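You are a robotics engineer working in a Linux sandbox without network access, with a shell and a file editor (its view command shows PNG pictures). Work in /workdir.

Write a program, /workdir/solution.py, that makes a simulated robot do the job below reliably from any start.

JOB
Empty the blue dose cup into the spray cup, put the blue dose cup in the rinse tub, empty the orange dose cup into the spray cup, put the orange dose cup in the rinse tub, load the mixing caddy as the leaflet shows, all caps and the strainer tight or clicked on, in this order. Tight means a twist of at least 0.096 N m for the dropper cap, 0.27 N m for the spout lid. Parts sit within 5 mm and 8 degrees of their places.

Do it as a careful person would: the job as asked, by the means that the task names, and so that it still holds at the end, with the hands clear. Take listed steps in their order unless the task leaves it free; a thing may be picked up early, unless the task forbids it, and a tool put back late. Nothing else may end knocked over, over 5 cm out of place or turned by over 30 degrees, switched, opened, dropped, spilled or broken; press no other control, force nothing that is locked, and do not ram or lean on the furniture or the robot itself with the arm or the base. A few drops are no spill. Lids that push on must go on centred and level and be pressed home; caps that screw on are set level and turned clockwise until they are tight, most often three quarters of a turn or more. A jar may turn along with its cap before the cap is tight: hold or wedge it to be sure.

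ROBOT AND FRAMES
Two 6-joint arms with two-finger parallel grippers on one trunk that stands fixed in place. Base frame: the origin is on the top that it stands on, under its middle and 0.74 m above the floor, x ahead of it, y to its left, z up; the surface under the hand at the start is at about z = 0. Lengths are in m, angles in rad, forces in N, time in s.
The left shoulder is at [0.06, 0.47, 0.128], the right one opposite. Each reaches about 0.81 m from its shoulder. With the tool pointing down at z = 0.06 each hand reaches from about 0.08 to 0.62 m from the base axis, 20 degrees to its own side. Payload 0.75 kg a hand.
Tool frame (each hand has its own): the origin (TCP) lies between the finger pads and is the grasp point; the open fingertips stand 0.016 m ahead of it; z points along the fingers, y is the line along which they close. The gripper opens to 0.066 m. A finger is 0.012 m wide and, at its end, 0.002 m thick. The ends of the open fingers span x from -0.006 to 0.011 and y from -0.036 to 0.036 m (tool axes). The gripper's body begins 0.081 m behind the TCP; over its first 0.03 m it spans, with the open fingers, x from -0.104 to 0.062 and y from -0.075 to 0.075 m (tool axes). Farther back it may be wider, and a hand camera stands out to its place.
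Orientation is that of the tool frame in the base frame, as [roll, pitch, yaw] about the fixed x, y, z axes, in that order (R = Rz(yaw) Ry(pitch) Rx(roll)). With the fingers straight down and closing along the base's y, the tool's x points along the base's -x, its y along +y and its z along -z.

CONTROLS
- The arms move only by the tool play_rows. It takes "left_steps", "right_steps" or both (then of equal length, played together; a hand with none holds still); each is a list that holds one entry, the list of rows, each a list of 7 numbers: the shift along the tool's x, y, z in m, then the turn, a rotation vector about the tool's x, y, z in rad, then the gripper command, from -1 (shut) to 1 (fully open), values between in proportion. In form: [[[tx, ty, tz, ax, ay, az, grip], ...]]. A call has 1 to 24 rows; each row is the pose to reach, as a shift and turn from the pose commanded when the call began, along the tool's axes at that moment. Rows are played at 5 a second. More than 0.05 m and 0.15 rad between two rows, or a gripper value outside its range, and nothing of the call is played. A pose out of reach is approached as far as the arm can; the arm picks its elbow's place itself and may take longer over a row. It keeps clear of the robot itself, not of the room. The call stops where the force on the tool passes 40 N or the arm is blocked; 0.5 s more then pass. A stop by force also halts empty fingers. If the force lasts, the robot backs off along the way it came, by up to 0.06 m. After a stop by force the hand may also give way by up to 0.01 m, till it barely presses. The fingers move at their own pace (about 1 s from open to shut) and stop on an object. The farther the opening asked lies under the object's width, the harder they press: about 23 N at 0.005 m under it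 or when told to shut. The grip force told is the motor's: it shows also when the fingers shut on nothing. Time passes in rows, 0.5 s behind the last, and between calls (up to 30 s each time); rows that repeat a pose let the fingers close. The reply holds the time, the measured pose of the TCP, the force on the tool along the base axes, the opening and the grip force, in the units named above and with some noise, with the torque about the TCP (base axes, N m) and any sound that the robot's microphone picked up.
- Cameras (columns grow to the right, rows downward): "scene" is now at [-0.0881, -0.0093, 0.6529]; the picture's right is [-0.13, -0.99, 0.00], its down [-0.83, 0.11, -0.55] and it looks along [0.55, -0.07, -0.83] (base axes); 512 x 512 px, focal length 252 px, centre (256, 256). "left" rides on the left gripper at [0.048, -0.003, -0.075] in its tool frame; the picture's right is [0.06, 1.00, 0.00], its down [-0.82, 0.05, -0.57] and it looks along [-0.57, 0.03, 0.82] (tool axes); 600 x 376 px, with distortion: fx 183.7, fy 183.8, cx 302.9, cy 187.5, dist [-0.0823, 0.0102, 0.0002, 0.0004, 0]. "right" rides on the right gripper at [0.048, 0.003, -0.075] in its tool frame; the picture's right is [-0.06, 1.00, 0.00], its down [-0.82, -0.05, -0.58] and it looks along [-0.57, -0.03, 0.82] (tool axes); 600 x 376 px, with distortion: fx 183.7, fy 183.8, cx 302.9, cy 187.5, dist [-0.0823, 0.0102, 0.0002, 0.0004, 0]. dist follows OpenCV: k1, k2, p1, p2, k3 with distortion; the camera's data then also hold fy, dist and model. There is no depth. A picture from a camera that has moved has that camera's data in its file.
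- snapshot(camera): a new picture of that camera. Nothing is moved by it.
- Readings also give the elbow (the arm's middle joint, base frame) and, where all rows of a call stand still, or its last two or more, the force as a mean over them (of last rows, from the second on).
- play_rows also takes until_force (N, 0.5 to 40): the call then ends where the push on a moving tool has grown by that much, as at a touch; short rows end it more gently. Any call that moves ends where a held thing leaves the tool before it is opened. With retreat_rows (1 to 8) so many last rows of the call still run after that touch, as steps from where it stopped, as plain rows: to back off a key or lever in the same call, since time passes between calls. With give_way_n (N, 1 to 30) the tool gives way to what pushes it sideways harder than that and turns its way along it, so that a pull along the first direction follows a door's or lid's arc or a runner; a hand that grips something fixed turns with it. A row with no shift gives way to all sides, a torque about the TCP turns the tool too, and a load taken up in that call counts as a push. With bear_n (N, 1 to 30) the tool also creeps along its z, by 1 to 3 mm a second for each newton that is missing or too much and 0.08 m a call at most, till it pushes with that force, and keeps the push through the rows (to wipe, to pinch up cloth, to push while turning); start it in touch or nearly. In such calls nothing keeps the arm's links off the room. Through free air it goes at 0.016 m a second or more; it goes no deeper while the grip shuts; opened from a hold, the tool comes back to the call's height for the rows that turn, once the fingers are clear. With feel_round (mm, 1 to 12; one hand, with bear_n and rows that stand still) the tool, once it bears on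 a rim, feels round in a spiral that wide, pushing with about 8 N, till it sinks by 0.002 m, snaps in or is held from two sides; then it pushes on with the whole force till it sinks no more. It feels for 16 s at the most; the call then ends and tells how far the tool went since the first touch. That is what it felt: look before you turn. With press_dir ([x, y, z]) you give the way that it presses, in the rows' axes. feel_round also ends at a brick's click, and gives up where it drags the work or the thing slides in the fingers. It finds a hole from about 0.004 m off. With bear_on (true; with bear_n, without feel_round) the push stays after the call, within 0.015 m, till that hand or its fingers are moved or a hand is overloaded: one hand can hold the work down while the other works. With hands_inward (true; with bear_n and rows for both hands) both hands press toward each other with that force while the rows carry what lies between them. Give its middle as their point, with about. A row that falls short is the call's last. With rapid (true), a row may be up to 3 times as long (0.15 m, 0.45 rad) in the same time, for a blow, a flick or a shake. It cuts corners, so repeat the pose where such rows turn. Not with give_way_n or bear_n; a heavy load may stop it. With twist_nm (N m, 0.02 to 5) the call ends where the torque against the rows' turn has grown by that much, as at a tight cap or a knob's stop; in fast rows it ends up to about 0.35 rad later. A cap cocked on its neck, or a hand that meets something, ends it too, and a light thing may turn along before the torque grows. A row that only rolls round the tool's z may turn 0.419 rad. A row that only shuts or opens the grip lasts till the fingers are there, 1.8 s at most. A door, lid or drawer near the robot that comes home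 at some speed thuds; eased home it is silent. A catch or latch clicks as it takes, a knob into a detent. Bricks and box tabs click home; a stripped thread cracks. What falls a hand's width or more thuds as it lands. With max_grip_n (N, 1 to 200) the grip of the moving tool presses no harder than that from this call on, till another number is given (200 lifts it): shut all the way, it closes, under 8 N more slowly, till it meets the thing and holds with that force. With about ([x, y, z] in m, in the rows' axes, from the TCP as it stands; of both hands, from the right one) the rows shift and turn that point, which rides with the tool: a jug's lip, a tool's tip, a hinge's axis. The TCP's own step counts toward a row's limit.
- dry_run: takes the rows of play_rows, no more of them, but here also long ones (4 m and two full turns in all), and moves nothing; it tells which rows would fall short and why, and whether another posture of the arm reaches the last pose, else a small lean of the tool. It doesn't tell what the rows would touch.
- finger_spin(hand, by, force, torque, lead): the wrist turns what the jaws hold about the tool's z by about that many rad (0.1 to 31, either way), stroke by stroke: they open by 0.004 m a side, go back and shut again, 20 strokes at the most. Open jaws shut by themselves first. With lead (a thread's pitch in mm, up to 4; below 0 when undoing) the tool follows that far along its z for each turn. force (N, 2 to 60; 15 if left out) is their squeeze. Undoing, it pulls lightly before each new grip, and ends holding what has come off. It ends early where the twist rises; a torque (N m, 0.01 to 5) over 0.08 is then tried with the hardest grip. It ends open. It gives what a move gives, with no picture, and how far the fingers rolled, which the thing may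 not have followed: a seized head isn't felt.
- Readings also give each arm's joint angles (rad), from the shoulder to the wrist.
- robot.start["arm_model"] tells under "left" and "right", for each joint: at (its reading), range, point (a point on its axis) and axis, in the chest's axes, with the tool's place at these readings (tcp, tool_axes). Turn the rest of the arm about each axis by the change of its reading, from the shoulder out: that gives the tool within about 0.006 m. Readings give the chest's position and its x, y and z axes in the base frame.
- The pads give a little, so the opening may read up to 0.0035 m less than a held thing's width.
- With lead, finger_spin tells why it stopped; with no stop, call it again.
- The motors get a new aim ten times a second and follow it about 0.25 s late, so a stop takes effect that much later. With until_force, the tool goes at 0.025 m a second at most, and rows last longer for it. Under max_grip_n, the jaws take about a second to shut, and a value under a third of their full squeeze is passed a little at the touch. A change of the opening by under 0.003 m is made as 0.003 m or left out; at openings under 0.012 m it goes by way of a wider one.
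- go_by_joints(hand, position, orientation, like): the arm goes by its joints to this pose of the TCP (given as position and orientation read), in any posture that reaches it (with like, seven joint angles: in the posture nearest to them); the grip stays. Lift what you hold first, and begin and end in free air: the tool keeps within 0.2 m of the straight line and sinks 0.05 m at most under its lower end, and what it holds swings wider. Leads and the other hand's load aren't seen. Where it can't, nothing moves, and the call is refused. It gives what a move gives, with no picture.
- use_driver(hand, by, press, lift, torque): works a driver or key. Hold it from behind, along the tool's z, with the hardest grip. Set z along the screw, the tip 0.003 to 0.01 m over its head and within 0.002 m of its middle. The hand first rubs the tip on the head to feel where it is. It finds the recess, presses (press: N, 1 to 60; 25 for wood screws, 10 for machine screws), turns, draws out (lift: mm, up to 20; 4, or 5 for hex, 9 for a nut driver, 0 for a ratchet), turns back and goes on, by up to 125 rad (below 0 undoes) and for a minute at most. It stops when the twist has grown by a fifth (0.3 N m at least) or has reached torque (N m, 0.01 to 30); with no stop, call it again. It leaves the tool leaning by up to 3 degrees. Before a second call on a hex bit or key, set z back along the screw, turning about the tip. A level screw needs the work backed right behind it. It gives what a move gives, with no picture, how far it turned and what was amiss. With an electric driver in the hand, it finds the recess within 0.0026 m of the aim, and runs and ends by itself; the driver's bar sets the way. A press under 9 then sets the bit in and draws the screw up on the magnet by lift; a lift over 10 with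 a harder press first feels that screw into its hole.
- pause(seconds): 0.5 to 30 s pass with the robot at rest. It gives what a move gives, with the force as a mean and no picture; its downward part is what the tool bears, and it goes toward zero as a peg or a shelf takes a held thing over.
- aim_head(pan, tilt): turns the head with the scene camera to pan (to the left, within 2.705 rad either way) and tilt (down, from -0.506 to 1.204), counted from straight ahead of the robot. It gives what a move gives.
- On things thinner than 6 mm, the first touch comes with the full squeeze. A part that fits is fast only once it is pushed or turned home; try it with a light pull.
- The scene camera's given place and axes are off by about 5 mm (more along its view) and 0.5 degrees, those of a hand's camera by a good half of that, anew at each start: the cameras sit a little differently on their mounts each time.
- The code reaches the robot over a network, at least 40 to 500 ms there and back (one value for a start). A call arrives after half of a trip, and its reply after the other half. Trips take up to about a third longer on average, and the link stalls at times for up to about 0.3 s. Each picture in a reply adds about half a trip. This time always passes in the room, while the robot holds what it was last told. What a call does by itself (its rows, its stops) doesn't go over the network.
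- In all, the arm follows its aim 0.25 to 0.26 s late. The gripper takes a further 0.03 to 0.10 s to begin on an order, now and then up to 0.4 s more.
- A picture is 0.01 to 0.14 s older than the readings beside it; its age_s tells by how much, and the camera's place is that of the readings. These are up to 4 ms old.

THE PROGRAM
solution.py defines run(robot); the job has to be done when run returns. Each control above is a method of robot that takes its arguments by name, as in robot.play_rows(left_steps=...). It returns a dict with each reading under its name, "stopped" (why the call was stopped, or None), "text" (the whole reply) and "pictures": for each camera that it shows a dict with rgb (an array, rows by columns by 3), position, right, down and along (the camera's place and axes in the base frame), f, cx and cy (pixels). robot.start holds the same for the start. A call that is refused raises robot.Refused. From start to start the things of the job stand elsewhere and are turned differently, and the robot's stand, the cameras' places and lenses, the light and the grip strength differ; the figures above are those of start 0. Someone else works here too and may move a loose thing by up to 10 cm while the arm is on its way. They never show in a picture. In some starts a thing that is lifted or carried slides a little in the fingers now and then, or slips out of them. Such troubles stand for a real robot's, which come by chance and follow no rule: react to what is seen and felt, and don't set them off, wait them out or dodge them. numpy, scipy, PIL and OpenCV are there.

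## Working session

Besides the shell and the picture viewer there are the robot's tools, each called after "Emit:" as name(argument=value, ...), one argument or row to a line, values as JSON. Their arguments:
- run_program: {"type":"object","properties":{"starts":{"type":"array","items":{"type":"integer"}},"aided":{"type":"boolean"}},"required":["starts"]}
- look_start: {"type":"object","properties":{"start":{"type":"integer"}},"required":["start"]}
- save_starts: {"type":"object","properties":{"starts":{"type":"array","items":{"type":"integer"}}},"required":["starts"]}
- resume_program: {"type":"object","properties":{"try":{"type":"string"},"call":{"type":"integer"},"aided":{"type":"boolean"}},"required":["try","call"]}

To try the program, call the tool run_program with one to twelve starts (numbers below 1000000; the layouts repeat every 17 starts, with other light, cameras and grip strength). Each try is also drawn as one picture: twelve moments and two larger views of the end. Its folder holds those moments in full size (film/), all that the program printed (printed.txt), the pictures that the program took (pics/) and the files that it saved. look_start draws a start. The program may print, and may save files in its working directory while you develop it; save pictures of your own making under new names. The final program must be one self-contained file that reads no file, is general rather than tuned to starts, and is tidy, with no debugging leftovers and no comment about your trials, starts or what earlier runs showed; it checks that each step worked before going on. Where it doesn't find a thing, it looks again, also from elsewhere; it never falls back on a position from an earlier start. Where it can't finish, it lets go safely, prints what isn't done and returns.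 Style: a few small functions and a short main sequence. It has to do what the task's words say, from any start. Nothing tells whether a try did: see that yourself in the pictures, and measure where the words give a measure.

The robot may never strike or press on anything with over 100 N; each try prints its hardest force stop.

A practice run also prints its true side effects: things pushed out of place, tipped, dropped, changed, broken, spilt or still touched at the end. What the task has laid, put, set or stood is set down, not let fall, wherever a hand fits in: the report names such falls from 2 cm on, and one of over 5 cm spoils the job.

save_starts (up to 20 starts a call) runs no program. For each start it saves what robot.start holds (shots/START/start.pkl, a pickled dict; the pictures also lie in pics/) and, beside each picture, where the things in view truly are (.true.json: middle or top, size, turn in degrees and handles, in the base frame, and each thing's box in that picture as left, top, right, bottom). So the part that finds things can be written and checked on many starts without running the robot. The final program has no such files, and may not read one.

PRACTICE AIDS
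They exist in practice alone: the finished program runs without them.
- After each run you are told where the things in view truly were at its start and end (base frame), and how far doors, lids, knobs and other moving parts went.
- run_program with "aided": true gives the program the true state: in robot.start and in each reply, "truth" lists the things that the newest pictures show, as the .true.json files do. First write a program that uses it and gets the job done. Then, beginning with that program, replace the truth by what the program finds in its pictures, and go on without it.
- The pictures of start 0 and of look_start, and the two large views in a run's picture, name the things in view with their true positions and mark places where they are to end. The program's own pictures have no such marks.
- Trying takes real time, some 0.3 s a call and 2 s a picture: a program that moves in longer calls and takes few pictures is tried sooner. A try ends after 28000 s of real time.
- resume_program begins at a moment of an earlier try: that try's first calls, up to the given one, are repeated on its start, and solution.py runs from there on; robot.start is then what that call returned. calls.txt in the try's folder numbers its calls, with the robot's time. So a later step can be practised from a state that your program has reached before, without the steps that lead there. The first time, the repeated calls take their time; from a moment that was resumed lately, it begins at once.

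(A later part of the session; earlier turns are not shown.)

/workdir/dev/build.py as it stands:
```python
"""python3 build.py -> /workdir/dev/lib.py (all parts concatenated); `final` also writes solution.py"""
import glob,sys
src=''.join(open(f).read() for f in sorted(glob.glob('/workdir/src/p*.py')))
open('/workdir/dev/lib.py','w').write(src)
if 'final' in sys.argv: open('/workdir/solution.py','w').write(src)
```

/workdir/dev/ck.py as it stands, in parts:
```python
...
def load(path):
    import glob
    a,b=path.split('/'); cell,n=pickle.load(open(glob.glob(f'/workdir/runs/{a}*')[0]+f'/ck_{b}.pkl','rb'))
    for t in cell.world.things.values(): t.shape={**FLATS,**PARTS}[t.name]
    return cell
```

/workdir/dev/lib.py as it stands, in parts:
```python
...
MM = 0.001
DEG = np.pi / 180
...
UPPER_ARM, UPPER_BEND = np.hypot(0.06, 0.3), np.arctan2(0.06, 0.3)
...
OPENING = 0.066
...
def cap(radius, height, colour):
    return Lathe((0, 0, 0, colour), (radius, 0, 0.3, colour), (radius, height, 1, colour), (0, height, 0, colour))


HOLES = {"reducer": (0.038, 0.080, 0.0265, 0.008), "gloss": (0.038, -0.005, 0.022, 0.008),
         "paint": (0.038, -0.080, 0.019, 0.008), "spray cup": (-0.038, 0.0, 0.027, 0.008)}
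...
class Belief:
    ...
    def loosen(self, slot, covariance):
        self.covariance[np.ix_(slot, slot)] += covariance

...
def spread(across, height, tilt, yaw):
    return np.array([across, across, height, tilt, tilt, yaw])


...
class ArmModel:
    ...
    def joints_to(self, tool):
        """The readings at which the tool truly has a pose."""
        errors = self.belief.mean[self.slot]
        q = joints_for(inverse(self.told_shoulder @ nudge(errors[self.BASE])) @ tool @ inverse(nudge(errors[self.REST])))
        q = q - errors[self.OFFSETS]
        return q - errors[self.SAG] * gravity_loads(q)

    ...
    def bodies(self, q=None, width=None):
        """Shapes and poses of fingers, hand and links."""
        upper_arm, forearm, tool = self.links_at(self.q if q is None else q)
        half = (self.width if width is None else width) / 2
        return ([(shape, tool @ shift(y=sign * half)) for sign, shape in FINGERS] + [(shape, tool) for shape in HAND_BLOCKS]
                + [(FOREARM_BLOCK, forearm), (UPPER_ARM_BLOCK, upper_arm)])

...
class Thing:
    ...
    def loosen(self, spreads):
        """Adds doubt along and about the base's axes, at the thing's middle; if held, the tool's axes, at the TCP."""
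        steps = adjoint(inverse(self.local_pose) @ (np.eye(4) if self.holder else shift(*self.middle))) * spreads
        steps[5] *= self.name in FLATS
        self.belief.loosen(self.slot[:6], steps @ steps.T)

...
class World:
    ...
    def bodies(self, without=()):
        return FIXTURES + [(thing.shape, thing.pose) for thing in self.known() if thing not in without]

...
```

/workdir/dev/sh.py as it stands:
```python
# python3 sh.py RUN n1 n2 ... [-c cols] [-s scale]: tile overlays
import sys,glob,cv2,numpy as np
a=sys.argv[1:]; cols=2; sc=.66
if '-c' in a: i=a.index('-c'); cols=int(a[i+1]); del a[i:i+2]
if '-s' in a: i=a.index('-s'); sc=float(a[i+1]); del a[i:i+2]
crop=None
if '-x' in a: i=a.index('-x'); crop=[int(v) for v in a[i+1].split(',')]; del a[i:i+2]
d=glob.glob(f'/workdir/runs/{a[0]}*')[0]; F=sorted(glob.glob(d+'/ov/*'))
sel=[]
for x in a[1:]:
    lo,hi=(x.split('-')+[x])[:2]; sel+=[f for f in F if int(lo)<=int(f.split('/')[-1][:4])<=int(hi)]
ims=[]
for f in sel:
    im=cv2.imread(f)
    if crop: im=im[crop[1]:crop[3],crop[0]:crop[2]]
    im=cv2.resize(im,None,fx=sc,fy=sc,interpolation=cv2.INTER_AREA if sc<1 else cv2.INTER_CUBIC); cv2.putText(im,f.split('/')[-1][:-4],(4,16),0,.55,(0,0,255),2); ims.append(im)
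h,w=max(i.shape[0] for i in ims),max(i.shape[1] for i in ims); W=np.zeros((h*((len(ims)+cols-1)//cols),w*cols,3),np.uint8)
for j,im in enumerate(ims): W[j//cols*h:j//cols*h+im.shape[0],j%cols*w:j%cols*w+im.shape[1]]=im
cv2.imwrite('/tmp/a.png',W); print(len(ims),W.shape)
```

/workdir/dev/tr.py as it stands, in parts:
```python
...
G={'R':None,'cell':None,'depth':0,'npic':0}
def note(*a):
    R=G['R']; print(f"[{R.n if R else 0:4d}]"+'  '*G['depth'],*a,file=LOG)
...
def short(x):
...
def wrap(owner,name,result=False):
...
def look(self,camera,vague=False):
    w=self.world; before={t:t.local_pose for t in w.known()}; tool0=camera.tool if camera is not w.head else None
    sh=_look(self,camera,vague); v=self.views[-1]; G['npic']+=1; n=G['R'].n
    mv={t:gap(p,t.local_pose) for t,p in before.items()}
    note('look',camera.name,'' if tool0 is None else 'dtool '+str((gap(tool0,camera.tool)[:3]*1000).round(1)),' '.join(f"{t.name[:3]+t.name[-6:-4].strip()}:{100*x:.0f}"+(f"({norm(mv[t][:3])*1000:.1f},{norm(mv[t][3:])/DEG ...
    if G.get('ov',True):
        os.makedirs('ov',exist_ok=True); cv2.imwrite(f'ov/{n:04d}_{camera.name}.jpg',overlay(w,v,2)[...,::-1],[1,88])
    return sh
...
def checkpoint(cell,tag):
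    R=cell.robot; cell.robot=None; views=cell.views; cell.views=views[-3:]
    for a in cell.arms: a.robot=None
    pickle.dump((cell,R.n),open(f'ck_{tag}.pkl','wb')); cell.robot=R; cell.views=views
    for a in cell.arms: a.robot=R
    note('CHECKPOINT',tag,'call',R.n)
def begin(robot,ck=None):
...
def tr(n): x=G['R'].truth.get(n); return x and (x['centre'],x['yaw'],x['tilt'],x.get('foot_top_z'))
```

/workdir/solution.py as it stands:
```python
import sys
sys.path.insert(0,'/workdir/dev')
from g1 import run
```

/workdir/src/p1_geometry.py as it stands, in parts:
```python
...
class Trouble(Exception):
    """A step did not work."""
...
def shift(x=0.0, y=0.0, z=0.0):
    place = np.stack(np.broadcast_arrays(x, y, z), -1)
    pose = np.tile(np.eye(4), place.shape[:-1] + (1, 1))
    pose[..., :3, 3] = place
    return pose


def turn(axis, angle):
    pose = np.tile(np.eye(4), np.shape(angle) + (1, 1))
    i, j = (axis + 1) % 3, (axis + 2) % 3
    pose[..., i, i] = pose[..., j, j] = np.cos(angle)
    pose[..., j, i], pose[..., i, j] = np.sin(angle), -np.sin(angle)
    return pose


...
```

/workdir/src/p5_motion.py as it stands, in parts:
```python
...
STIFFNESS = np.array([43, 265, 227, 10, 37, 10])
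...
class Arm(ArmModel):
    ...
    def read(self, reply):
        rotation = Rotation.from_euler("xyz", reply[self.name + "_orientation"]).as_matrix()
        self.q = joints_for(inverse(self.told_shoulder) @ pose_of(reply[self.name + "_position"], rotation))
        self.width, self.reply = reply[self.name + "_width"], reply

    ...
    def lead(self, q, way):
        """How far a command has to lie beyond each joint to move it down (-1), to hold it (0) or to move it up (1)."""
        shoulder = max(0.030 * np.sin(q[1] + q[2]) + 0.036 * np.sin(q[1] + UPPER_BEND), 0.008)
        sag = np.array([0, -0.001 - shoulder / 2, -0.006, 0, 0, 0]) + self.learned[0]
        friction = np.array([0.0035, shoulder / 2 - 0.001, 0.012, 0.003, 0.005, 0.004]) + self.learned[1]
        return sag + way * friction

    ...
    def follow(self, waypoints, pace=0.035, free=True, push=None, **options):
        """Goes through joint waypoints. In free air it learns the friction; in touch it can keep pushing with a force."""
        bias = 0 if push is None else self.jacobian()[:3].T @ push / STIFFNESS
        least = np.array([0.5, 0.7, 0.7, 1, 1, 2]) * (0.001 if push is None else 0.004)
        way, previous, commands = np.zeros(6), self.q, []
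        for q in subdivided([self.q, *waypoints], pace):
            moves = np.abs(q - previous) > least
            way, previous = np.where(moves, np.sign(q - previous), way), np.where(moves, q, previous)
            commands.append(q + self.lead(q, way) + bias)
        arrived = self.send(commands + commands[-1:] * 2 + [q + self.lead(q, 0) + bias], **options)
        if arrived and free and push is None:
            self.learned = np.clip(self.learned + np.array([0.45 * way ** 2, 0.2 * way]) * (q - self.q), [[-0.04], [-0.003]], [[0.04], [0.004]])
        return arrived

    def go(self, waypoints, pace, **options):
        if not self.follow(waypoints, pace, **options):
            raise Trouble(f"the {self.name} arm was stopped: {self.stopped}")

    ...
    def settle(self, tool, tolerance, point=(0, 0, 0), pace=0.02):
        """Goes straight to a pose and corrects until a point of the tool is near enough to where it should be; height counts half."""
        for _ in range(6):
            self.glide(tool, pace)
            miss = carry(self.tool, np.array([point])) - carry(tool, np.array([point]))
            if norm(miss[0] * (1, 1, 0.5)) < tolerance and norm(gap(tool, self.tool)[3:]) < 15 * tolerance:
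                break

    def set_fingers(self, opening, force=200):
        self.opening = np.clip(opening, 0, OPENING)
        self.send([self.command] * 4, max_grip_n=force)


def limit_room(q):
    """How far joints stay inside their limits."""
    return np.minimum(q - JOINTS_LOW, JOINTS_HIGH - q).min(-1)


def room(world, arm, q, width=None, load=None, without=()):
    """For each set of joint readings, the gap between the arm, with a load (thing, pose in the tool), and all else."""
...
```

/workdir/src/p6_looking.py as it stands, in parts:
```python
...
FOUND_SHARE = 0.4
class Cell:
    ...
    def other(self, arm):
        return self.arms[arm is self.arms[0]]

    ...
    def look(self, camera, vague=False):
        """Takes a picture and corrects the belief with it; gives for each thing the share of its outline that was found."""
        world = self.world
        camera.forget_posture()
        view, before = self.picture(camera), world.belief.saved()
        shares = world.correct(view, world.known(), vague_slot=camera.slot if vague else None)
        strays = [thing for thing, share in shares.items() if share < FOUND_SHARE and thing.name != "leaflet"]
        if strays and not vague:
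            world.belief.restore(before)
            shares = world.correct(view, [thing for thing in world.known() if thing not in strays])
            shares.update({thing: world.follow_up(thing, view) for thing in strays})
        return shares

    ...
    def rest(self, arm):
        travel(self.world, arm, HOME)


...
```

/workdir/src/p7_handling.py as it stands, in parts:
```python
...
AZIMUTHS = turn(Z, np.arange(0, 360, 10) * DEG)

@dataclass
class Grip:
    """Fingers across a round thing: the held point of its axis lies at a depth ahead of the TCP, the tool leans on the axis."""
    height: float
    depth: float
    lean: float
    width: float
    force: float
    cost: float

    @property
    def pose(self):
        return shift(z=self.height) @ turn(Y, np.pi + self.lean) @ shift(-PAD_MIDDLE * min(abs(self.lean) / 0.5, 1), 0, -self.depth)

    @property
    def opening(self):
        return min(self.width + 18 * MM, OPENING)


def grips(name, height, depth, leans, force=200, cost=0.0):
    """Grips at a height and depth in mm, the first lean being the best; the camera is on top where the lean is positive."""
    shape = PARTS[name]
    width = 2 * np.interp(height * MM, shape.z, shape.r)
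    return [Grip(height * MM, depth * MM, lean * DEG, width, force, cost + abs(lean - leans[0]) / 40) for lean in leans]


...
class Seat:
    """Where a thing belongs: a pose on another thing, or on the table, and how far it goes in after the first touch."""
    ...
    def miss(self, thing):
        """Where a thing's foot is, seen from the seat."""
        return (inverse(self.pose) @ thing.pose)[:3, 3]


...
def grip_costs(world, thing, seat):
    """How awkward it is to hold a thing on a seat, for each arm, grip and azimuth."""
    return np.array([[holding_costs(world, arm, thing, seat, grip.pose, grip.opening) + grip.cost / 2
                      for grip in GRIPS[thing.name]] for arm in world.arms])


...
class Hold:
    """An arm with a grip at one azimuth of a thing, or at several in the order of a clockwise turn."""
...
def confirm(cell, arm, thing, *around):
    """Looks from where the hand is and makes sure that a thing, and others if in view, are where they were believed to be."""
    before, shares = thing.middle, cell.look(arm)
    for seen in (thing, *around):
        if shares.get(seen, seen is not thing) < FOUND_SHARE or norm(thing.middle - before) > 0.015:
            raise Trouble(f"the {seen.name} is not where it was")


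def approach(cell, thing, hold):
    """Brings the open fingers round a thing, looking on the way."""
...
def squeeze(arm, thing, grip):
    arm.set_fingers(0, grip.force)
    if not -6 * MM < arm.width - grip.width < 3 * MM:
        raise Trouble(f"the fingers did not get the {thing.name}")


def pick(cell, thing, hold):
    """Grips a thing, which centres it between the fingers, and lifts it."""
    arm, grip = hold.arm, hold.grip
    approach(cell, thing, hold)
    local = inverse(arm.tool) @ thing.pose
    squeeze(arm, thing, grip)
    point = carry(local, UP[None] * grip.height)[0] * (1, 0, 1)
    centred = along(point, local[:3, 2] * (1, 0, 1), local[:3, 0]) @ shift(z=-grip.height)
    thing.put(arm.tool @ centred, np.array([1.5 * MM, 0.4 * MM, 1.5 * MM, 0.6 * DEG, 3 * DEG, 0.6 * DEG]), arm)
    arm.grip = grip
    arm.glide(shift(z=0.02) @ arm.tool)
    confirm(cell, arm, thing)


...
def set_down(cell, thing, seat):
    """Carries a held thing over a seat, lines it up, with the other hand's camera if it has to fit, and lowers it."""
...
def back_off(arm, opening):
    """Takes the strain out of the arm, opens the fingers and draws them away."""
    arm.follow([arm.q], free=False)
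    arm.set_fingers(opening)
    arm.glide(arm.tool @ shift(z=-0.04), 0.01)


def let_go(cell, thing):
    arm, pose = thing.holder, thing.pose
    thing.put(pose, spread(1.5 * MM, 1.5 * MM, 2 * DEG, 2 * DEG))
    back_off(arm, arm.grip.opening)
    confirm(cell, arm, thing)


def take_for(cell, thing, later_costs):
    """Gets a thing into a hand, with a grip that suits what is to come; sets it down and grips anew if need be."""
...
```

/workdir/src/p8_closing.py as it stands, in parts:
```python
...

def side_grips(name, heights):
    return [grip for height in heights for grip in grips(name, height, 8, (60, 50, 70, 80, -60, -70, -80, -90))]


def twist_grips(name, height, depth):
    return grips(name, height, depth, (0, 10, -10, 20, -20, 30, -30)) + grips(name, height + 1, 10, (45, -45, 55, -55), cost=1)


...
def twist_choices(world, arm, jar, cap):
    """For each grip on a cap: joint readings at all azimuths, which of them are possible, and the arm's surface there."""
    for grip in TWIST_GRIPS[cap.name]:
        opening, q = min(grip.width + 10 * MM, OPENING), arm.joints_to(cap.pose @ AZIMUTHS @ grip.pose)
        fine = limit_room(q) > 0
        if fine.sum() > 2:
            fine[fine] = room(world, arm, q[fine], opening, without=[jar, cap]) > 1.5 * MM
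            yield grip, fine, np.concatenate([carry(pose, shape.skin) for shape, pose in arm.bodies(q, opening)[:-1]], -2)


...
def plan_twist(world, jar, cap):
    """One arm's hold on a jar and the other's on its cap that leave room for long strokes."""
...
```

```bash
cd /workdir/dev; for r in 010 011; do echo == $r; cut -c1-230 ../runs/${r}_start0/out.txt | tail -26; done; python3 - <<'E'
import pickle,glob
for f in sorted(glob.glob('/workdir/runs/0[12]*/log.pkl'))[-3:]:
    pass
import json
print(json.dumps([t for t in json.load(open('/workdir/shots/0/pics/000_scene.true.json'))['things'] if 'caddy' in t['name'] or 'spray' in t['name']]))
E
```

```text
== 010
[ 137] roll -1.605 [-2.4  2.1 -1. ] [23.  9.] [7.2, 8.0, 12.9] [-0.11, 0.25, 0.0] [ 1. -8. -2.  1.  4.  0.]
[ 138]       ([0.372, -0.105, 0.067], -75.0, 1, [0.008, 0.127]) ([0.372, -0.104, 0.125], -168.0, 1, [0.115, 0.134])
[ 139] roll -1.207 [-2.5  1.9 -0.8] [26. 12.] [3.2, 0.9, 2.0] [-0.08, -0.1, 0.03] [ 0. -8. -1.  4.  3.  2.]
[ 140]       ([0.372, -0.106, 0.068], -79.0, 1, [0.008, 0.127]) ([0.372, -0.105, 0.125], 169.0, 1, [0.115, 0.134])
[ 140] CHECKPOINT part call 140
[ 141] roll -0.807 [-3.1  0.6 -1.3] [35. 12.] [-2.8, -5.7, -0.8] [0.08, -0.26, 0.02] [ 3. -9. -1.  4. -1.  3.]
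[ 142]       ([0.373, -0.106, 0.067], -84.0, 0, [0.008, 0.126]) ([0.373, -0.106, 0.124], 146.0, 0, [0.115, 0.134])
[ 143] roll -0.403 [-3.2  1.6 -1.9] [39.  9.] [5.7, 4.6, 7.3] [-0.06, 0.19, 0.0] [  2. -11.  -1.   3.  -0.  -1.]
[ 144]       ([0.372, -0.106, 0.067], -102.0, 0, [0.008, 0.126]) ([0.372, -0.105, 0.124], 122.0, 0, [0.114, 0.134])
[ 145] roll -0.001 [-3.2  2.9 -1.5] [39.  3.] [4.4, 4.4, 5.8] [-0.08, -0.06, -0.01] [ 1. -9. -2.  1.  2. -3.]
[ 146]       ([0.372, -0.105, 0.067], -108.0, 1, [0.008, 0.127]) ([0.372, -0.104, 0.124], 99.0, 1, [0.114, 0.134])
[ 147] roll 0.396 [-3.2  2.9 -1.4] [38. -2.] [-0.8, -1.4, 1.0] [-0.08, -0.11, -0.03] [ 1. -7. -6.  1.  5.  0.]
[ 148]       ([0.372, -0.105, 0.067], -118.0, 1, [0.008, 0.127]) ([0.372, -0.105, 0.124], 76.0, 1, [0.114, 0.134])
[ 149] roll 0.795 [-4.   3.8 -1.8] [41. -7.] [0.4, -0.9, 1.3] [-0.08, 0.16, 0.01] [ 0. -8. -5. -1.  1.  1.]
[ 150]       ([0.372, -0.106, 0.068], -124.0, 2, [0.008, 0.127]) ([0.37, -0.104, 0.124], 53.0, 2, [0.114, 0.134])
[ 151] roll 1.196 [-2.9  4.6 -1. ] [ 34. -13.] [0.3, -0.3, 0.7] [0.03, 0.08, -0.03] [-0. -7. -4. -3.  4. -0.]
[ 152]       ([0.372, -0.105, 0.068], -130.0, 2, [0.009, 0.128]) ([0.371, -0.103, 0.125], 30.0, 2, [0.115, 0.135])
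[ 153] roll 1.596 [-2.8  4.1 -1.6] [ 32. -13.] [5.3, 5.4, 2.8] [-0.01, 0.11, -0.03] [ 0. -8. -4. -2.  3.  0.]
[ 154]       ([0.372, -0.105, 0.068], -147.0, 2, [0.008, 0.127]) ([0.371, -0.104, 0.124], 7.0, 2, [0.114, 0.134])
[ 155] roll 1.998 [-2.   4.1 -1.9] [ 24. -11.] [1.2, -0.7, 5.0] [-0.03, -0.05, 0.02] [-1. -8. -4.  2.  7. -2.]
[ 156]       ([0.372, -0.105, 0.068], -148.0, 2, [0.008, 0.127]) ([0.371, -0.104, 0.124], -16.0, 2, [0.114, 0.134])
[ 157] roll 2.396 [-2.   2.  -1.4] [23. -9.] [1.7, 0.9, 1.4] [-0.27, 0.01, -0.02] [ 3. -8. -4.  2.  3. -0.]
[ 158]       ([0.372, -0.106, 0.068], -153.0, 1, [0.009, 0.127]) ([0.372, -0.105, 0.124], -39.0, 1, [0.114, 0.134])
[ 159] roll 2.794 [-1.5  2.  -2.2] [20. -8.] [4.8, 4.5, 5.9] [-0.06, 0.09, 0.01] [  3. -10.  -3.   1.   4.   1.]
[ 160]       ([0.372, -0.106, 0.067], -172.0, 1, [0.008, 0.127]) ([0.372, -0.105, 0.123], -62.0, 1, [0.113, 0.133])
[ 160] CHECKPOINT turned call 160
== 011
[ 172] F0,25 -2.70 [ -0.3  -0.8 120.4] [4. 1.] F[6.2, 4.3, 18.9] Tz-0.02 [ 2. 19. 10.  6.  9.  0.] ([0.372, -0.106, 0.067], -173.0, 0) ([0.371, -0.106, 0.123], -61.0) ([0.336, -0.1, 0.016], -90.0)
[ 174] F0,25 -2.10 [ -0.   -2.2 119.3] [9. 5.] F[4.6, 1.6, 17.0] Tz0.01 [ 5. 17.  9.  5.  5.  1.] ([0.372, -0.106, 0.067], -173.0, 0) ([0.372, -0.106, 0.123], -95.0) ([0.336, -0.1, 0.016], -90.0)
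[ 176] F0,25 -1.50 [ -1.2  -2.8 118.8] [11. 10.] F[0.2, -2.6, 14.3] Tz0.0 [ 3. 17.  7.  6.  0.  1.] ([0.372, -0.106, 0.067], -173.0, 0) ([0.372, -0.105, 0.122], -129.0) ([0.336, -0.1, 0.016], -90.0)
[ 178] F0,25 -0.90 [ -2.5  -3.1 118. ] [18. 12.] F[-3.9, -7.3, 11.5] Tz0.0 [ 3. 16.  6.  4. -4.  1.] ([0.372, -0.105, 0.067], -173.0, 0) ([0.372, -0.105, 0.122], -163.0) ([0.336, -0.1, 0.016], -90.0)
[ 180] F0,25 -0.30 [ -3.6  -2.2 115.4] [17. 11.] F[5.0, 5.4, 19.0] Tz-0.01 [ 1. 16. -3.  2.  6.  2.] ([0.372, -0.105, 0.067], -173.0, 0) ([0.372, -0.105, 0.122], 163.0) ([0.336, -0.1, 0.016], -90.0)
[ 182] F0,25 0.30 [ -4.5  -2.4 114.6] [21. 16.] F[-5.3, -6.4, 10.5] Tz-0.03 [-0. 14. -2.  2. -0. -2.] ([0.373, -0.106, 0.067], -180.0, 0) ([0.373, -0.106, 0.122], 129.0) ([0.336, -0.1, 0.016], -90.0)
[ 184] F0,25 0.90 [ -4.8  -0.7 114.2] [24. 12.] F[-3.9, -5.2, 7.7] Tz-0.04 [-1. 10.  2. -2. -0. -2.] ([0.373, -0.106, 0.067], 174.0, 0) ([0.372, -0.106, 0.121], 95.0) ([0.336, -0.1, 0.016], -90.0)
[ 186] F0,25 1.50 [ -4.3  -0.5 114.1] [24. 11.] F[-0.6, 0.0, 8.3] Tz-0.02 [-1.  9.  4. -6. -0.  0.] ([0.372, -0.107, 0.067], 160.0, 0) ([0.372, -0.107, 0.121], 62.0) ([0.335, -0.101, 0.016], -90.0)
[ 188] F0,25 2.10 [ -3.   -0.9 114.2] [17. 14.] F[2.2, 2.9, 12.1] Tz0.06 [-1.  9.  5.  1.  1.  5.] ([0.372, -0.108, 0.067], 134.0, 1) ([0.372, -0.109, 0.121], 27.0) ([0.335, -0.101, 0.016], -90.0)
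[ 190] F0,25 2.70 [ -2.6  -1.2 114.2] [19. 12.] F[5.1, 5.2, 13.6] Tz0.07 [ 1.  9.  5.  2.  3. -0.] ([0.372, -0.108, 0.067], 111.0, 1) ([0.371, -0.109, 0.121], -7.0) ([0.335, -0.101, 0.016], -90.0)
[ 190] CHECKPOINT F0 call 190
[ 192] fingers right (0.036) -> 0.036 0.1 moved [ 0.1 -0.  -0.1]
[ 198] settle right calls 3 err [-0.3 -0.9  0.6] [ 5. -2.  2.]
[ 199] fingers right (0) -> 0.0259 23.3 moved [-0.   0.1  0. ]
[ 200] regrip -2.70 [ -0.6   0.6 124.4] [ 4. -3.] F[5.2, 4.8, 2.2] Tz-0.01 [  1. -26.  -2.  -2.  -1.  -1.] ([0.372, -0.106, 0.067], 111.0, 1) ([0.371, -0.105, 0.121], -7.0) ([0.335, -0.101, 0.016], -90.0)
[ 202] F4,6 -2.70 [-28.7   8.7 125.6] [-27. -18.] F[5.8, -0.2, 7.9] Tz-0.04 [ 8. -2. -6. 17. -0. -2.] ([0.352, -0.097, 0.069], 116.0, 8) ([0.344, -0.097, 0.123], -5.0) ([0.32, -0.094, 0.016], -88.0)
[ 204] F4,6 -2.10 [-33.2  15.4 123.6] [ -8. -30.] F[1.7, 0.9, 5.0] Tz-0.03 [  3. -14.   6.  -1.  -2.  -1.] ([0.343, -0.089, 0.068], 118.0, 4) ([0.339, -0.089, 0.122], -38.0) ([0.307, -0.087, 0.016], -86.0)
[ 206] F4,6 -1.50 [-34.4  15.9 123. ] [-10. -29.] F[5.7, 9.0, 9.8] Tz0.0 [ -1. -13.   2.  -1.   1.  -1.] ([0.343, -0.089, 0.068], 108.0, 5) ([0.339, -0.087, 0.122], -72.0) ([0.307, -0.087, 0.016], -86.0)
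[ 208] F4,6 -0.90 [-34.2  15.3 122.6] [ -8. -30.] F[0.8, 0.1, 0.0] Tz-0.02 [  2. -12.  -0.  -3.   2.   0.] ([0.343, -0.09, 0.069], 89.0, 3) ([0.34, -0.087, 0.122], -106.0) ([0.306, -0.088, 0.016], -86.0)
[ 210] F4,6 -0.30 [-38.7  18.1 122.3] [  2. -33.] F[-0.2, 4.2, 5.2] Tz0.03 [ -5. -13.  -0. -13.  -0.   3.] ([0.335, -0.087, 0.068], 60.0, 3) ([0.337, -0.085, 0.121], -139.0) ([0.293, -0.086, 0.016], -86.0)
[ 212] F4,6 0.30 [-39.3  19.5 123.1] [ -3. -34.] F[0.8, 4.8, 5.4] Tz-0.01 [-10. -13.   2. -10.   1.  -5.] ([0.332, -0.085, 0.069], 39.0, 7) ([0.338, -0.084, 0.122], -174.0) ([0.287, -0.082, 0.016], -86.0)
[ 214] F4,6 0.90 [-39.   20.4 123.8] [ -6. -34.] F[-2.9, 1.4, 2.8] Tz0.04 [-11. -14.   7.  -7.  -1.  -1.] ([0.329, -0.082, 0.07], 13.0, 10) ([0.338, -0.085, 0.122], 153.0) ([0.283, -0.077, 0.016], -86.0)
[ 216] F4,6 1.49 [-38.7  17.7 122.6] [ -1. -28.] F[-4.4, -0.3, 3.2] Tz0.09 [ -7. -13.   2.  -7.  -4.  10.] ([0.329, -0.083, 0.07], -9.0, 11) ([0.338, -0.088, 0.122], 123.0) ([0.283, -0.077, 0.016], -86.0)
[ 218] F4,6 2.09 [-38.9  17.5 122.2] [  3. -29.] F[-4.5, -0.5, 0.8] Tz0.06 [ -6. -14.   2. -11.  -6.   5.] ([0.333, -0.084, 0.069], -44.0, 7) ([0.337, -0.089, 0.122], 88.0) ([0.29, -0.077, 0.016], -86.0)
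[ 220] F4,6 2.70 [-38.7  19.  122.5] [ -3. -32.] F[0.6, 3.9, 2.3] Tz0.02 [ -8. -14.   3.  -9.  -1.  -2.] ([0.335, -0.085, 0.068], -80.0, 3) ([0.336, -0.087, 0.121], 52.0) ([0.295, -0.078, 0.016], -87.0)
[ 220] CHECKPOINT F4 call 220
[{"name": "spray cup", "centre": [0.48, 0.043, 0.045], "size": [0.052, 0.052, 0.082], "yaw": 119.0, "tilt": 11, "foot_top_z": [-0.001, 0.091], "box": [209, 201, 226, 231]}, {"name": "mixing caddy", "centre": [0.336, -0.1, 0.016], "size": [0.25, 0.16, 0.032], "yaw": -90.0, "tilt": 0, "foot_top_z": [0.0, 0.032], "box": [224, 226, 315, 284]}]
```

```bash
cd /workdir/src; python3 - <<'E'
import re
def sub(f,a,b):
    s=open(f).read(); assert a in s,(f,a); open(f,'w').write(s.replace(a,b))
sub('p5_motion.py','''        shoulder = max(0.030 * np.sin(q[1] + q[2]) + 0.036 * np.sin(q[1] + UPPER_BEND), 0.008)
        sag = np.array([0, -0.001 - shoulder / 2, -0.006, 0, 0, 0]) + self.learned[0]
        friction = np.array([0.0035, shoulder / 2 - 0.001, 0.012, 0.003, 0.005, 0.004]) + self.learned[1]
''','''        shoulder = max(0.015 * np.sin(q[1] + q[2]) + 0.018 * np.sin(q[1] + UPPER_BEND), 0.004)
        sag = np.array([0, -shoulder, -0.008, 0, 0, 0]) + self.learned[0]
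        friction = np.array([0.003, 0.9 * shoulder, 0.008, 0.002, 0.003, 0.003]) + self.learned[1]
''')
sub('p5_motion.py','''            self.learned = np.clip(self.learned + np.array([0.45 * way ** 2, 0.2 * way]) * (q - self.q), [[-0.04], [-0.003]], [[0.04], [0.004]])
''','''            self.learned = np.clip(self.learned + np.array([0.3 * way ** 2, 0.12 * way]) * (q - self.q), [[-0.04], [-0.003]], [[0.04], [0.004]])
''')
sub('p7_handling.py','''    cost: float

    @property
    def pose''','''    cost: float
    opening: float

    @property
    def pose''')
sub('p7_handling.py','''
    @property
    def opening(self):
        return min(self.width + 18 * MM, OPENING)
''','')
sub('p7_handling.py','def grips(name, height, depth, leans, force=200, cost=0.0):','def grips(name, height, depth, leans, force=200, cost=0.0, slack=18):')
sub('p7_handling.py','''    return [Grip(height * MM, depth * MM, lean * DEG, width, force, cost + abs(lean - leans[0]) / 40) for lean in leans]''',
'''    opening = min(width + slack * MM, OPENING)
    return [Grip(height * MM, depth * MM, lean * DEG, width, force, cost + abs(lean - leans[0]) / 40, opening) for lean in leans]''')
sub('p7_handling.py','np.array([1.5 * MM, 0.4 * MM, 1.5 * MM, 0.6 * DEG, 3 * DEG, 0.6 * DEG])','np.array([1.5 * MM, 0.5 * MM, 1.5 * MM, 1.5 * DEG, 3 * DEG, 1.5 * DEG])')
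sub('p8_closing.py','''    return grips(name, height, depth, (0, 10, -10, 20, -20, 30, -30)) + grips(name, height + 1, 10, (45, -45, 55, -55), cost=1)''',
'''    return (grips(name, height, depth, (0, 10, -10, 20, -20, 30, -30), slack=10)
            + grips(name, height + 1, 10, (45, -45, 55, -55), cost=1, slack=10))''')
sub('p8_closing.py','''        opening, q = min(grip.width + 10 * MM, OPENING), arm.joints_to(cap.pose @ AZIMUTHS @ grip.pose)
''','''        q = arm.joints_to(cap.pose @ AZIMUTHS @ grip.pose)
''')
sub('p8_closing.py','q[fine], opening,','q[fine], grip.opening,')
sub('p8_closing.py','arm.bodies(q, opening)','arm.bodies(q, grip.opening)')
sub('p6_looking.py','''        strays = [thing for thing, share in shares.items() if share < FOUND_SHARE and thing.name != "leaflet"]''',
'''        strays = [thing for thing, share in shares.items() if share < (0.65 if thing.holder else FOUND_SHARE) and thing.name != "leaflet"]''')
E
cat >> p8_closing.py <<'E'


def entry_pose(world, cap, twist):
    """The azimuth of a twisting hold at which the hand has most room to come and go."""
    q = twist.arm.joints_to(cap.pose @ twist.poses[:, None] @ shift(z=[-0.02, -0.05]))
    gaps = np.where(limit_room(q) > -0.05, room(world, twist.arm, q, twist.grip.opening, without=[cap]), -1).min(-1)
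    return int(np.argmax(gaps - 0.2 * MM * np.abs(np.linspace(-1, 1, len(gaps)))))


def stroke(cell, cap, twist, start):
    """Turns the open hand back from an azimuth, grips the cap and turns it; gives the twist that the wrist bore at the end."""
    arm, grip = twist.arm, twist.grip
    arm.go(arm.joints_to(cap.pose @ twist.poses[start::-1]), 0.03)
    arm.settle(cap.pose @ twist.poses[0], 1.5 * MM)
    squeeze(arm, cap, grip)
    arm.go(arm.joints_to(cap.pose @ twist.poses[1:]), 0.025, free=False)
    torque = (arm.command - arm.q)[5] * STIFFNESS[5] / np.cos(grip.lean)
    arm.follow([arm.q], free=False)
    arm.set_fingers(grip.opening)
    return torque


def screw_on(cell, jar, cap):
    """Holds a jar with one hand and turns the cap on it with the other until it is tight."""
    world, thread = cell.world, THREADS[cap.name]
    _, hold, twist = plan_twist(world, jar, cap)
    if not hold:
        raise Trouble(f"there is no room for both hands at the {jar.name}")
    approach(cell, jar, hold)
    squeeze(hold.arm, jar, hold.grip)
    entry = start = entry_pose(world, cap, twist)
    for thing in jar, cap:
        thing.loosen(spread(1.5 * MM, 0.5 * MM, DEG, 0))
    approach(cell, cap, Hold(twist.arm, twist.grip, twist.poses[entry]))
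    torques, stroke_angle = [0, 0], (len(twist.poses) - 1) * 10 * DEG
    while min(torques[-2:]) < thread.torque and len(torques) * stroke_angle < thread.longest_turn:
        torques.append(stroke(cell, cap, twist, start))
        start = len(twist.poses) - 1
        for thing in jar, cap:
            thing.loosen(spread(0.5 * MM, 0.5 * MM, 0.3 * DEG, 0))
        confirm(cell, twist.arm, cap)
    twist.arm.go(twist.arm.joints_to(cap.pose @ twist.poses[entry:][::-1]), 0.03)
    back_off(twist.arm, twist.grip.opening)
    cell.rest(twist.arm)
    back_off(hold.arm, hold.grip.opening)
    cell.rest(hold.arm)
    if min(torques[-2:]) < thread.torque:
        raise Trouble(f"the {cap.name} does not get tight")
E
python3 - <<'E'
s=open('p8_closing.py').read()
s=s.replace('''def side_grips(name''','''@dataclass
class Thread:
    """How far a cap overlaps its jar when set on and when tight, the twist to reach, and how far it may have to turn."""
    loose: float
    tight: float
    torque: float
    longest_turn: float = 1200 * DEG


THREADS = {**{name: Thread(10.5 * MM, 14.5 * MM, 0.125) for name in ("orange cap", "blue cap", "black cap")},
           "spout lid": Thread(7 * MM, 10 * MM, 0.36)}


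def side_grips(name''',1)
open('p8_closing.py','w').write(s)
E
cd ../dev; python3 build.py; cat >> tr.py <<'E'
for n in('screw_on','approach','lower'): wrap(lib,n,n=='lower')
_stroke=lib.stroke
def stroke(cell,cap,twist,start):
    r=_stroke(cell,cap,twist,start); a=twist.arm; jar=G.get('jar'); 
    note('stroke',len(twist.poses),short(twist.grip),'torque',round(r,3),'cap z',(cap.pose[2,3]*1000).round(1),tr(cap.name),jar and tr(jar)); return r
lib.stroke=stroke
def hole(w,n):
    x,y,r,f=HOLES[n]; return Seat(w['caddy'],shift(x,y,f),.032-f)
def move(cell,t,seat):
    w=cell.world
    take_for(cell,t,lambda:grip_costs(w,t,seat).min(-1)); arm=t.holder
    set_down(cell,t,seat); note('miss',seat.miss(t)*1000,tr(t.name)); let_go(cell,t); note('miss',seat.miss(t)*1000,tr(t.name),seat.base and tr(seat.base.name))
    cell.rest(cell.other(arm)); cell.rest(arm)
E
cat > e10.py <<'E'
from tr import *
@guarded
def run(robot):
    cell=begin(robot,'021_start0/ck_cap.pkl'); w=cell.world
    for a in cell.arms: a.learned*=0
    G['jar']='reducer'; screw_on(cell,w['reducer'],w['orange cap']); checkpoint(cell,'orange')
    for j,c in(('gloss','blue cap'),('paint','black cap')):
        G['jar']=j; move(cell,w[c],Seat(w[j],shift(z=w[j].shape.height-.0105),.0105)); checkpoint(cell,j+'_set')
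        screw_on(cell,w[j],w[c]); checkpoint(cell,j)
E
sed -i 's/from [a-z][0-9]* import run/from e10 import run/' ../solution.py
```

```text
(no output)
```

Emit:
resume_program(
  try="021_start0",
  call=296,
  aided=true,
)

```text
start 0: the program ran to its end; ended at 848 s after 96 calls; force stops 0; side effects: mx gloss cap is still touched; picture: runs/025_start0/film.png
truly, at the start (base frame, m): blue dose cup middle [0.354, 0.075, 0.03], turned -21.0 degrees; spray cup middle [0.48, 0.043, 0.045], turned 119.0 degrees; rinse tub inside top [0.322, 0.349, 0.004], turned -71.0 degrees; orange dose cup middle [0.566, 0.284, 0.022], turned -128.0 degrees; mixing caddy middle [0.336, -0.1, 0.016], turned -90.0 degrees; reducer dropper middle [0.458, -0.338, 0.082], turned 135.0 degrees; gloss dropper middle [0.333, -0.378, 0.067], turned -90.0 degrees; paint dropper middle [0.266, -0.489, 0.049], turned -98.0 degrees; dropper cap middle [0.509, -0.433, 0.01], turned 20.0 degrees; dropper cap middle [0.245, -0.295, 0.018], turned 90.0 degrees; dropper cap middle [0.475, -0.137, 0.01], turned -108.0 degrees; spout lid middle [0.194, 0.203, 0.022], turned -176.0 degrees; paint strainer middle [0.234, -0.04, 0.007], turned -22.0 degrees; dust cap middle [0.565, 0.18, 0.014], turned -24.0 degrees; cup board middle [0.336, 0.15, 0.004], turned -90.0 degrees; polishing cloth middle [0.338, -0.624, 0.017], its own corners [[0.346, -0.633, 0.001], [0.391, -0.539, 0.001], [0.364, -0.552, 0.034], [0.264, -0.756, 0.001]], 26% lying open
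truly, at the end (base frame, m): blue dose cup middle [0.355, 0.359, 0.026], turned -98.0 degrees; spray cup middle [0.48, 0.042, 0.045], turned 119.0 degrees; mixing caddy middle [0.336, -0.1, 0.016], turned -90.0 degrees; reducer dropper middle [0.375, -0.02, 0.082], turned -177.0 degrees; gloss dropper middle [0.373, -0.106, 0.067], turned -57.0 degrees; paint dropper middle [0.375, -0.18, 0.057], turned -38.0 degrees; dropper cap middle [0.375, -0.02, 0.15], turned -118.0 degrees; dropper cap middle [0.373, -0.108, 0.143], turned 105.0 degrees; dropper cap middle [0.475, -0.137, 0.01], turned -108.0 degrees; spout lid middle [0.194, 0.203, 0.022], turned -176.0 degrees; paint strainer middle [0.234, -0.04, 0.007], turned -22.0 degrees; dust cap middle [0.565, 0.18, 0.014], turned -24.0 degrees; mixing leaflet middle [0.626, -0.1, 0.133], turned -90.0 degrees; cup board middle [0.336, 0.15, 0.004], turned -90.0 degrees; bottle board middle [0.336, -0.34, 0.004], turned -90.0 degrees; rinse tub middle [0.322, 0.349, 0.011], turned -71.0 degrees
_down(cell,t,seat); note('miss',seat.miss(t)*1000,tr(t.name)); let_go(cell,t); note('miss',seat.miss(t)*1000,tr(t.name),seat.base and tr(seat.base.name))
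    ~~~~~~~~^^^^^^^^^^^^^
  File "/workdir/dev/tr.py", line 41, in g
    try: r=f(*a,**k)
           ~^^^^^^^^
  File "/workdir/dev/lib.py", line 1449, in set_down
    confirm(cell, helper if postures else arm, thing, *around)
    ~~~~~~~^^^^^^^^^^^^^^^^^^^^^^^^^^^^^^^^^^^^^^^^^^^^^^^^^^^
  File "/workdir/dev/lib.py", line 1386, in confirm
    raise Trouble(f"the {seen.name} is not where it was")
lib.Trouble: the blue cap is not where it was

real 180 cpu 12 calls 392
```

```bash
cd /workdir/runs; cut -c1-210 025_start0/out.txt
```

```text
[ 296] screw_on  reducer orange cap
[ 296]   approach  reducer Hold
[ 299]     look left dtool [ 0.1 -2.   0.3] leaea:50
[ 302]     settle left calls 3 err [ 0.6 -0.3 -0.7] [5. 0. 1.]
[ 303]     look left dtool [ 0.2 -0.8 -0.2] cadc:53
[ 307]     settle left calls 4 err [0.7 0.1 0.3] [ 3. -2.  3.]
[ 308]   fingers left (0,200) -> 0.0504 22.9 moved [ 0.4  0.6 -0. ]
[ 308]   approach  orange cap Hold
[ 310]     look right dtool [-0.1 -0.5  0. ] reded:85(1.5,0.3)
[ 312]     settle right calls 2 err [ 0.4 -0.4 -0.8] [-1.  2. -3.]
[ 313]     look right dtool [ 0.2 -0.6  0.2] 
[ 319]     settle right calls 6 err [-0.1  1.  -1.6] [ 0. -0.  2.]
[ 322]   settle right calls 2 err [ 0.1 -0.2  1.1] [-3.  1.  2.]
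[ 323]   fingers right (0,200) -> 0.0283 23.1 moved [ 0.   0.1 -0.3]
[ 327]   fingers right (0.0393) -> 0.0394 0.1 moved [0.3 0.1 0.1]
[ 327]   stroke 16 grip(h12,l-10) torque -0.007 cap z 146.3 ([0.375, -0.019, 0.153], -89.0, 0, [0.144, 0.163]) ([0.375, -0.019, 0.082], -178.0, 0, [0.008, 0.156])
[ 328]   look right dtool [-0.2  0.7 -0. ] orage:80(2.1,0.1)
[ 332]   settle right calls 2 err [0.6 0.2 1. ] [-4.  1.  3.]
[ 333]   fingers right (0,200) -> 0.0283 22.7 moved [-0.2 -0.1  0. ]
[ 337]   fingers right (0.0393) -> 0.0394 0.1 moved [0.4 0.1 0.4]
[ 337]   stroke 16 grip(h12,l-10) torque -0.021 cap z 144.6 ([0.375, -0.02, 0.152], 121.0, 0, [0.143, 0.162]) ([0.375, -0.02, 0.082], -178.0, 0, [0.008, 0.156])
[ 338]   look right dtool [-0.3 -0.  -0.2] orage:92(1.4,0.4)
[ 341]   settle right calls 1 err [-1.2  0.3 -0.4] [-0. -0. -1.]
[ 342]   fingers right (0,200) -> 0.0283 23.0 moved [-0.2 -0.7  0.8]
[ 346]   fingers right (0.0393) -> 0.0394 0.1 moved [0.2 0.3 0.9]
[ 346]   stroke 16 grip(h12,l-10) torque -0.028 cap z 143.3 ([0.374, -0.02, 0.151], -28.0, 0, [0.141, 0.161]) ([0.374, -0.02, 0.082], -178.0, 0, [0.008, 0.156])
[ 347]   look right dtool [-0.3 -0.2 -0.2] orage:95(1.3,0.3)
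[ 351]   settle right calls 2 err [0.9 0.2 2.7] [-3.  2.  3.]
[ 352]   fingers right (0,200) -> 0.0281 23.0 moved [-0.2 -0.2 -0.5]
[ 356]   fingers right (0.0393) -> 0.0389 0.0 moved [0.3 0.1 0.4]
[ 356]   stroke 16 grip(h12,l-10) torque 0.286 cap z 142.1 ([0.375, -0.019, 0.15], -118.0, 1, [0.141, 0.16]) ([0.375, -0.02, 0.082], -178.0, 1, [0.008, 0.157])
[ 357]   look right dtool [-0.4 -0.4 -0. ] orage:95(1.1,0.3)
[ 361]   settle right calls 2 err [0.6 0.2 2. ] [-2. -0.  2.]
[ 362]   fingers right (0,200) -> 0.0283 23.1 moved [0.3 0.2 1.8]
[ 366]   fingers right (0.0393) -> 0.0389 0.0 moved [0.4 0.  0.3]
[ 366]   stroke 16 grip(h12,l-10) torque 0.247 cap z 141.2 ([0.374, -0.019, 0.15], -119.0, 1, [0.141, 0.16]) ([0.375, -0.019, 0.082], -178.0, 1, [0.008, 0.157])
[ 367]   look right dtool [-0.6 -0.2  0.1] 
[ 370]   fingers right (0.0393) -> 0.0389 0.1 moved [0. 0. 0.]
[ 374]   fingers left (0.066) -> 0.066 0.0 moved [-0.4  0.   0. ]
[ 377] CHECKPOINT orange call 377
[ 377] take_for  blue cap function
[ 377]   pick  blue cap Hold
[ 377]     approach  blue cap Hold
[ 379]       look right dtool [ 0.1 -1.6  0.1] leaea:46
[ 380]       settle right calls 1 err [ 0.1  0.2 -0.1] [-2. -3. -1.]
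[ 381]       look right dtool [ 0.  -0.3 -0.2] leaea:12
[ 383]       settle right calls 2 err [-0.1 -0.4  0.3] [ 0. -3. -1.]
[ 384]     fingers right (0,200) -> 0.0259 22.6 moved [-0.3  0.  -0.3]
[ 386]     look right dtool [-0.2 -0.5  0.1] leaea:11 bluue:92
[ 386] set_down  blue cap seat(gloss,[ 0.375 -0.104  0.116])
[ 388]   look right dtool [-0.4 -0.3  0.2] bluue:90
[ 389]   settle right calls 1 err [ 0.4  0.1 -1.3] [-0. -5. -0.]
[ 392]   look left dtool [-1.5  0.7 -0.8] 
[ 392]   TROUBLE the blue cap is not where it was
[ 392] Traceback (most recent call last):
  File "/workdir/dev/tr.py", line 90, in run
    try: f(robot)
         ~^^^^^^^
  File "/workdir/dev/e10.py", line 8, in run
    G['jar']=j; move(cell,w[c],Seat(w[j],shift(z=w[j].shape.height-.0105),.0105)); checkpoint(cell,j+'_set')
                ~~~~^^^^^^^^^^^^^^^^^^^^^^^^^^^^^^^^^^^^^^^^^^^^^^^^^^^^^^^^^^^^^
  File "/workdir/dev/tr.py", line 120, in move
    set_down(cell,t,seat); note('miss',seat.miss(t)*1000,tr(t.name)); let_go(cell,t); note('miss',seat.miss(t)*1000,tr(t.name),seat.base and tr(seat.base.name))
    ~~~~~~~~^^^^^^^^^^^^^
  File "/workdir/dev/tr.py", line 41, in g
    try: r=f(*a,**k)
           ~^^^^^^^^
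  File "/workdir/dev/lib.py", line 1449, in set_down
    confirm(cell, helper if postures else arm, thing, *around)
    ~~~~~~~^^^^^^^^^^^^^^^^^^^^^^^^^^^^^^^^^^^^^^^^^^^^^^^^^^^
  File "/workdir/dev/lib.py", line 1386, in confirm
    raise Trouble(f"the {seen.name} is not where it was")
lib.Trouble: the blue cap is not where it was
```

```bash
cd /workdir/dev; python3 sh.py 025 313 338 388 392 -c 2 -s 0.6
```

```text
4 (902, 1440, 3)
```

View /tmp/a.png

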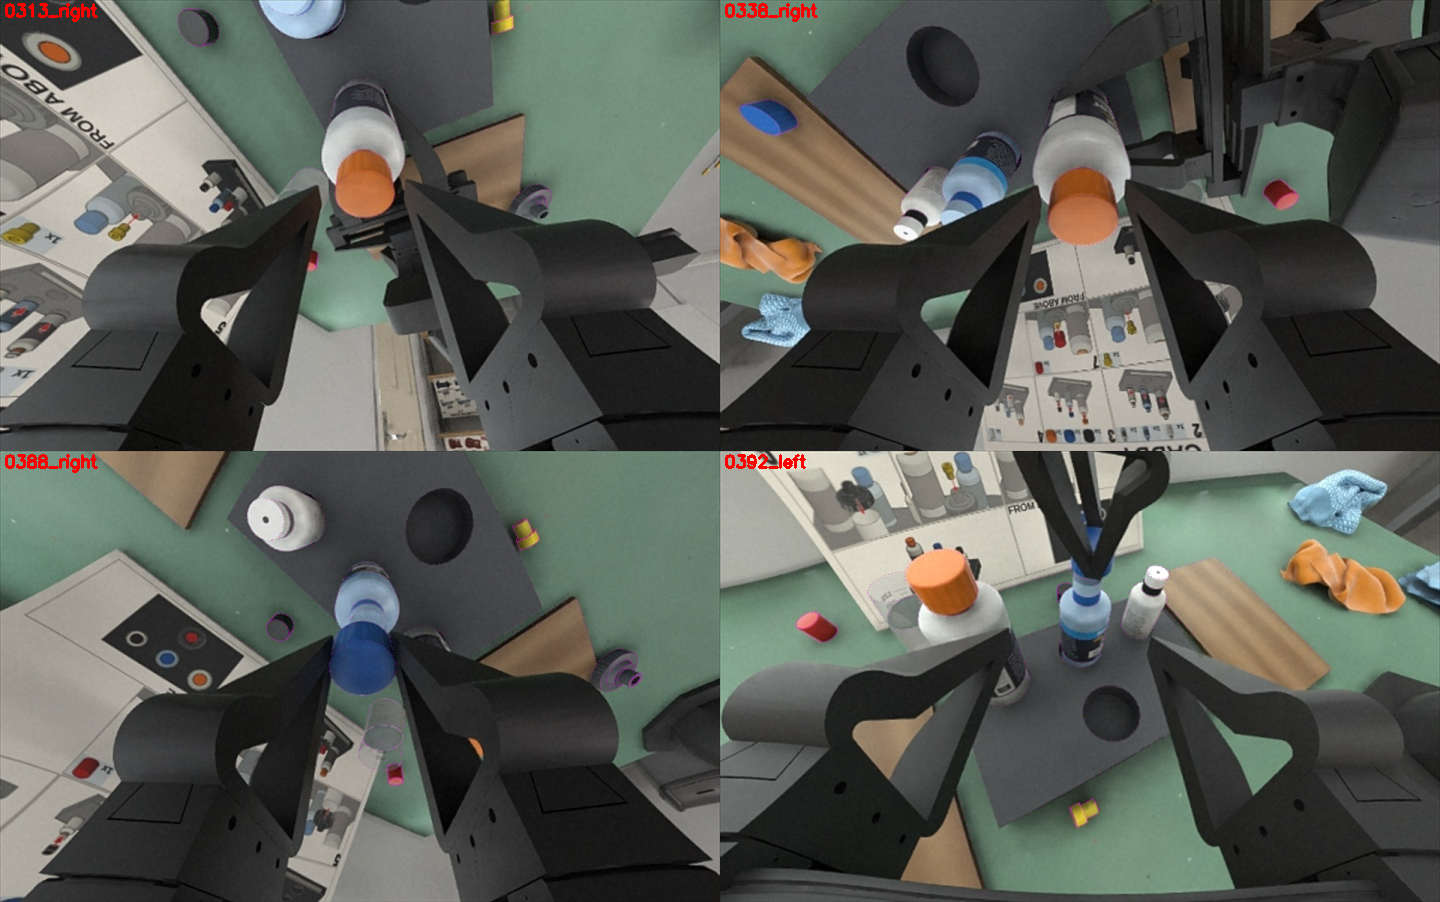

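```bash
cd /workdir/src; python3 - <<'E'
def sub(f,a,b):
    s=open(f).read(); assert a in s,(f,a); open(f,'w').write(s.replace(a,b))
sub('p7_handling.py','''            confirm(cell, helper if postures else arm, thing, *around)
''','''            cell.look(helper if postures else arm)
''')
E
cd ../dev; python3 build.py
cat > e10.py <<'E'
from tr import *
@guarded
def run(robot):
    cell=begin(robot,'025_start0/ck_orange.pkl'); w=cell.world
    for j,c in(('gloss','blue cap'),('paint','black cap')):
        G['jar']=j; move(cell,w[c],Seat(w[j],shift(z=w[j].shape.height-.0105),.0105)); checkpoint(cell,j+'_set')
        screw_on(cell,w[j],w[c]); checkpoint(cell,j)
    G['jar']='spray cup'; cup,lid=w['spray cup'],w['spout lid']
    move(cell,cup,hole(w,'spray cup')); checkpoint(cell,'cup')
    move(cell,lid,Seat(cup,shift(z=.082-.005),.005)); checkpoint(cell,'lid_set')
    screw_on(cell,cup,lid); checkpoint(cell,'lid')
E
```

```text
(no output)
```

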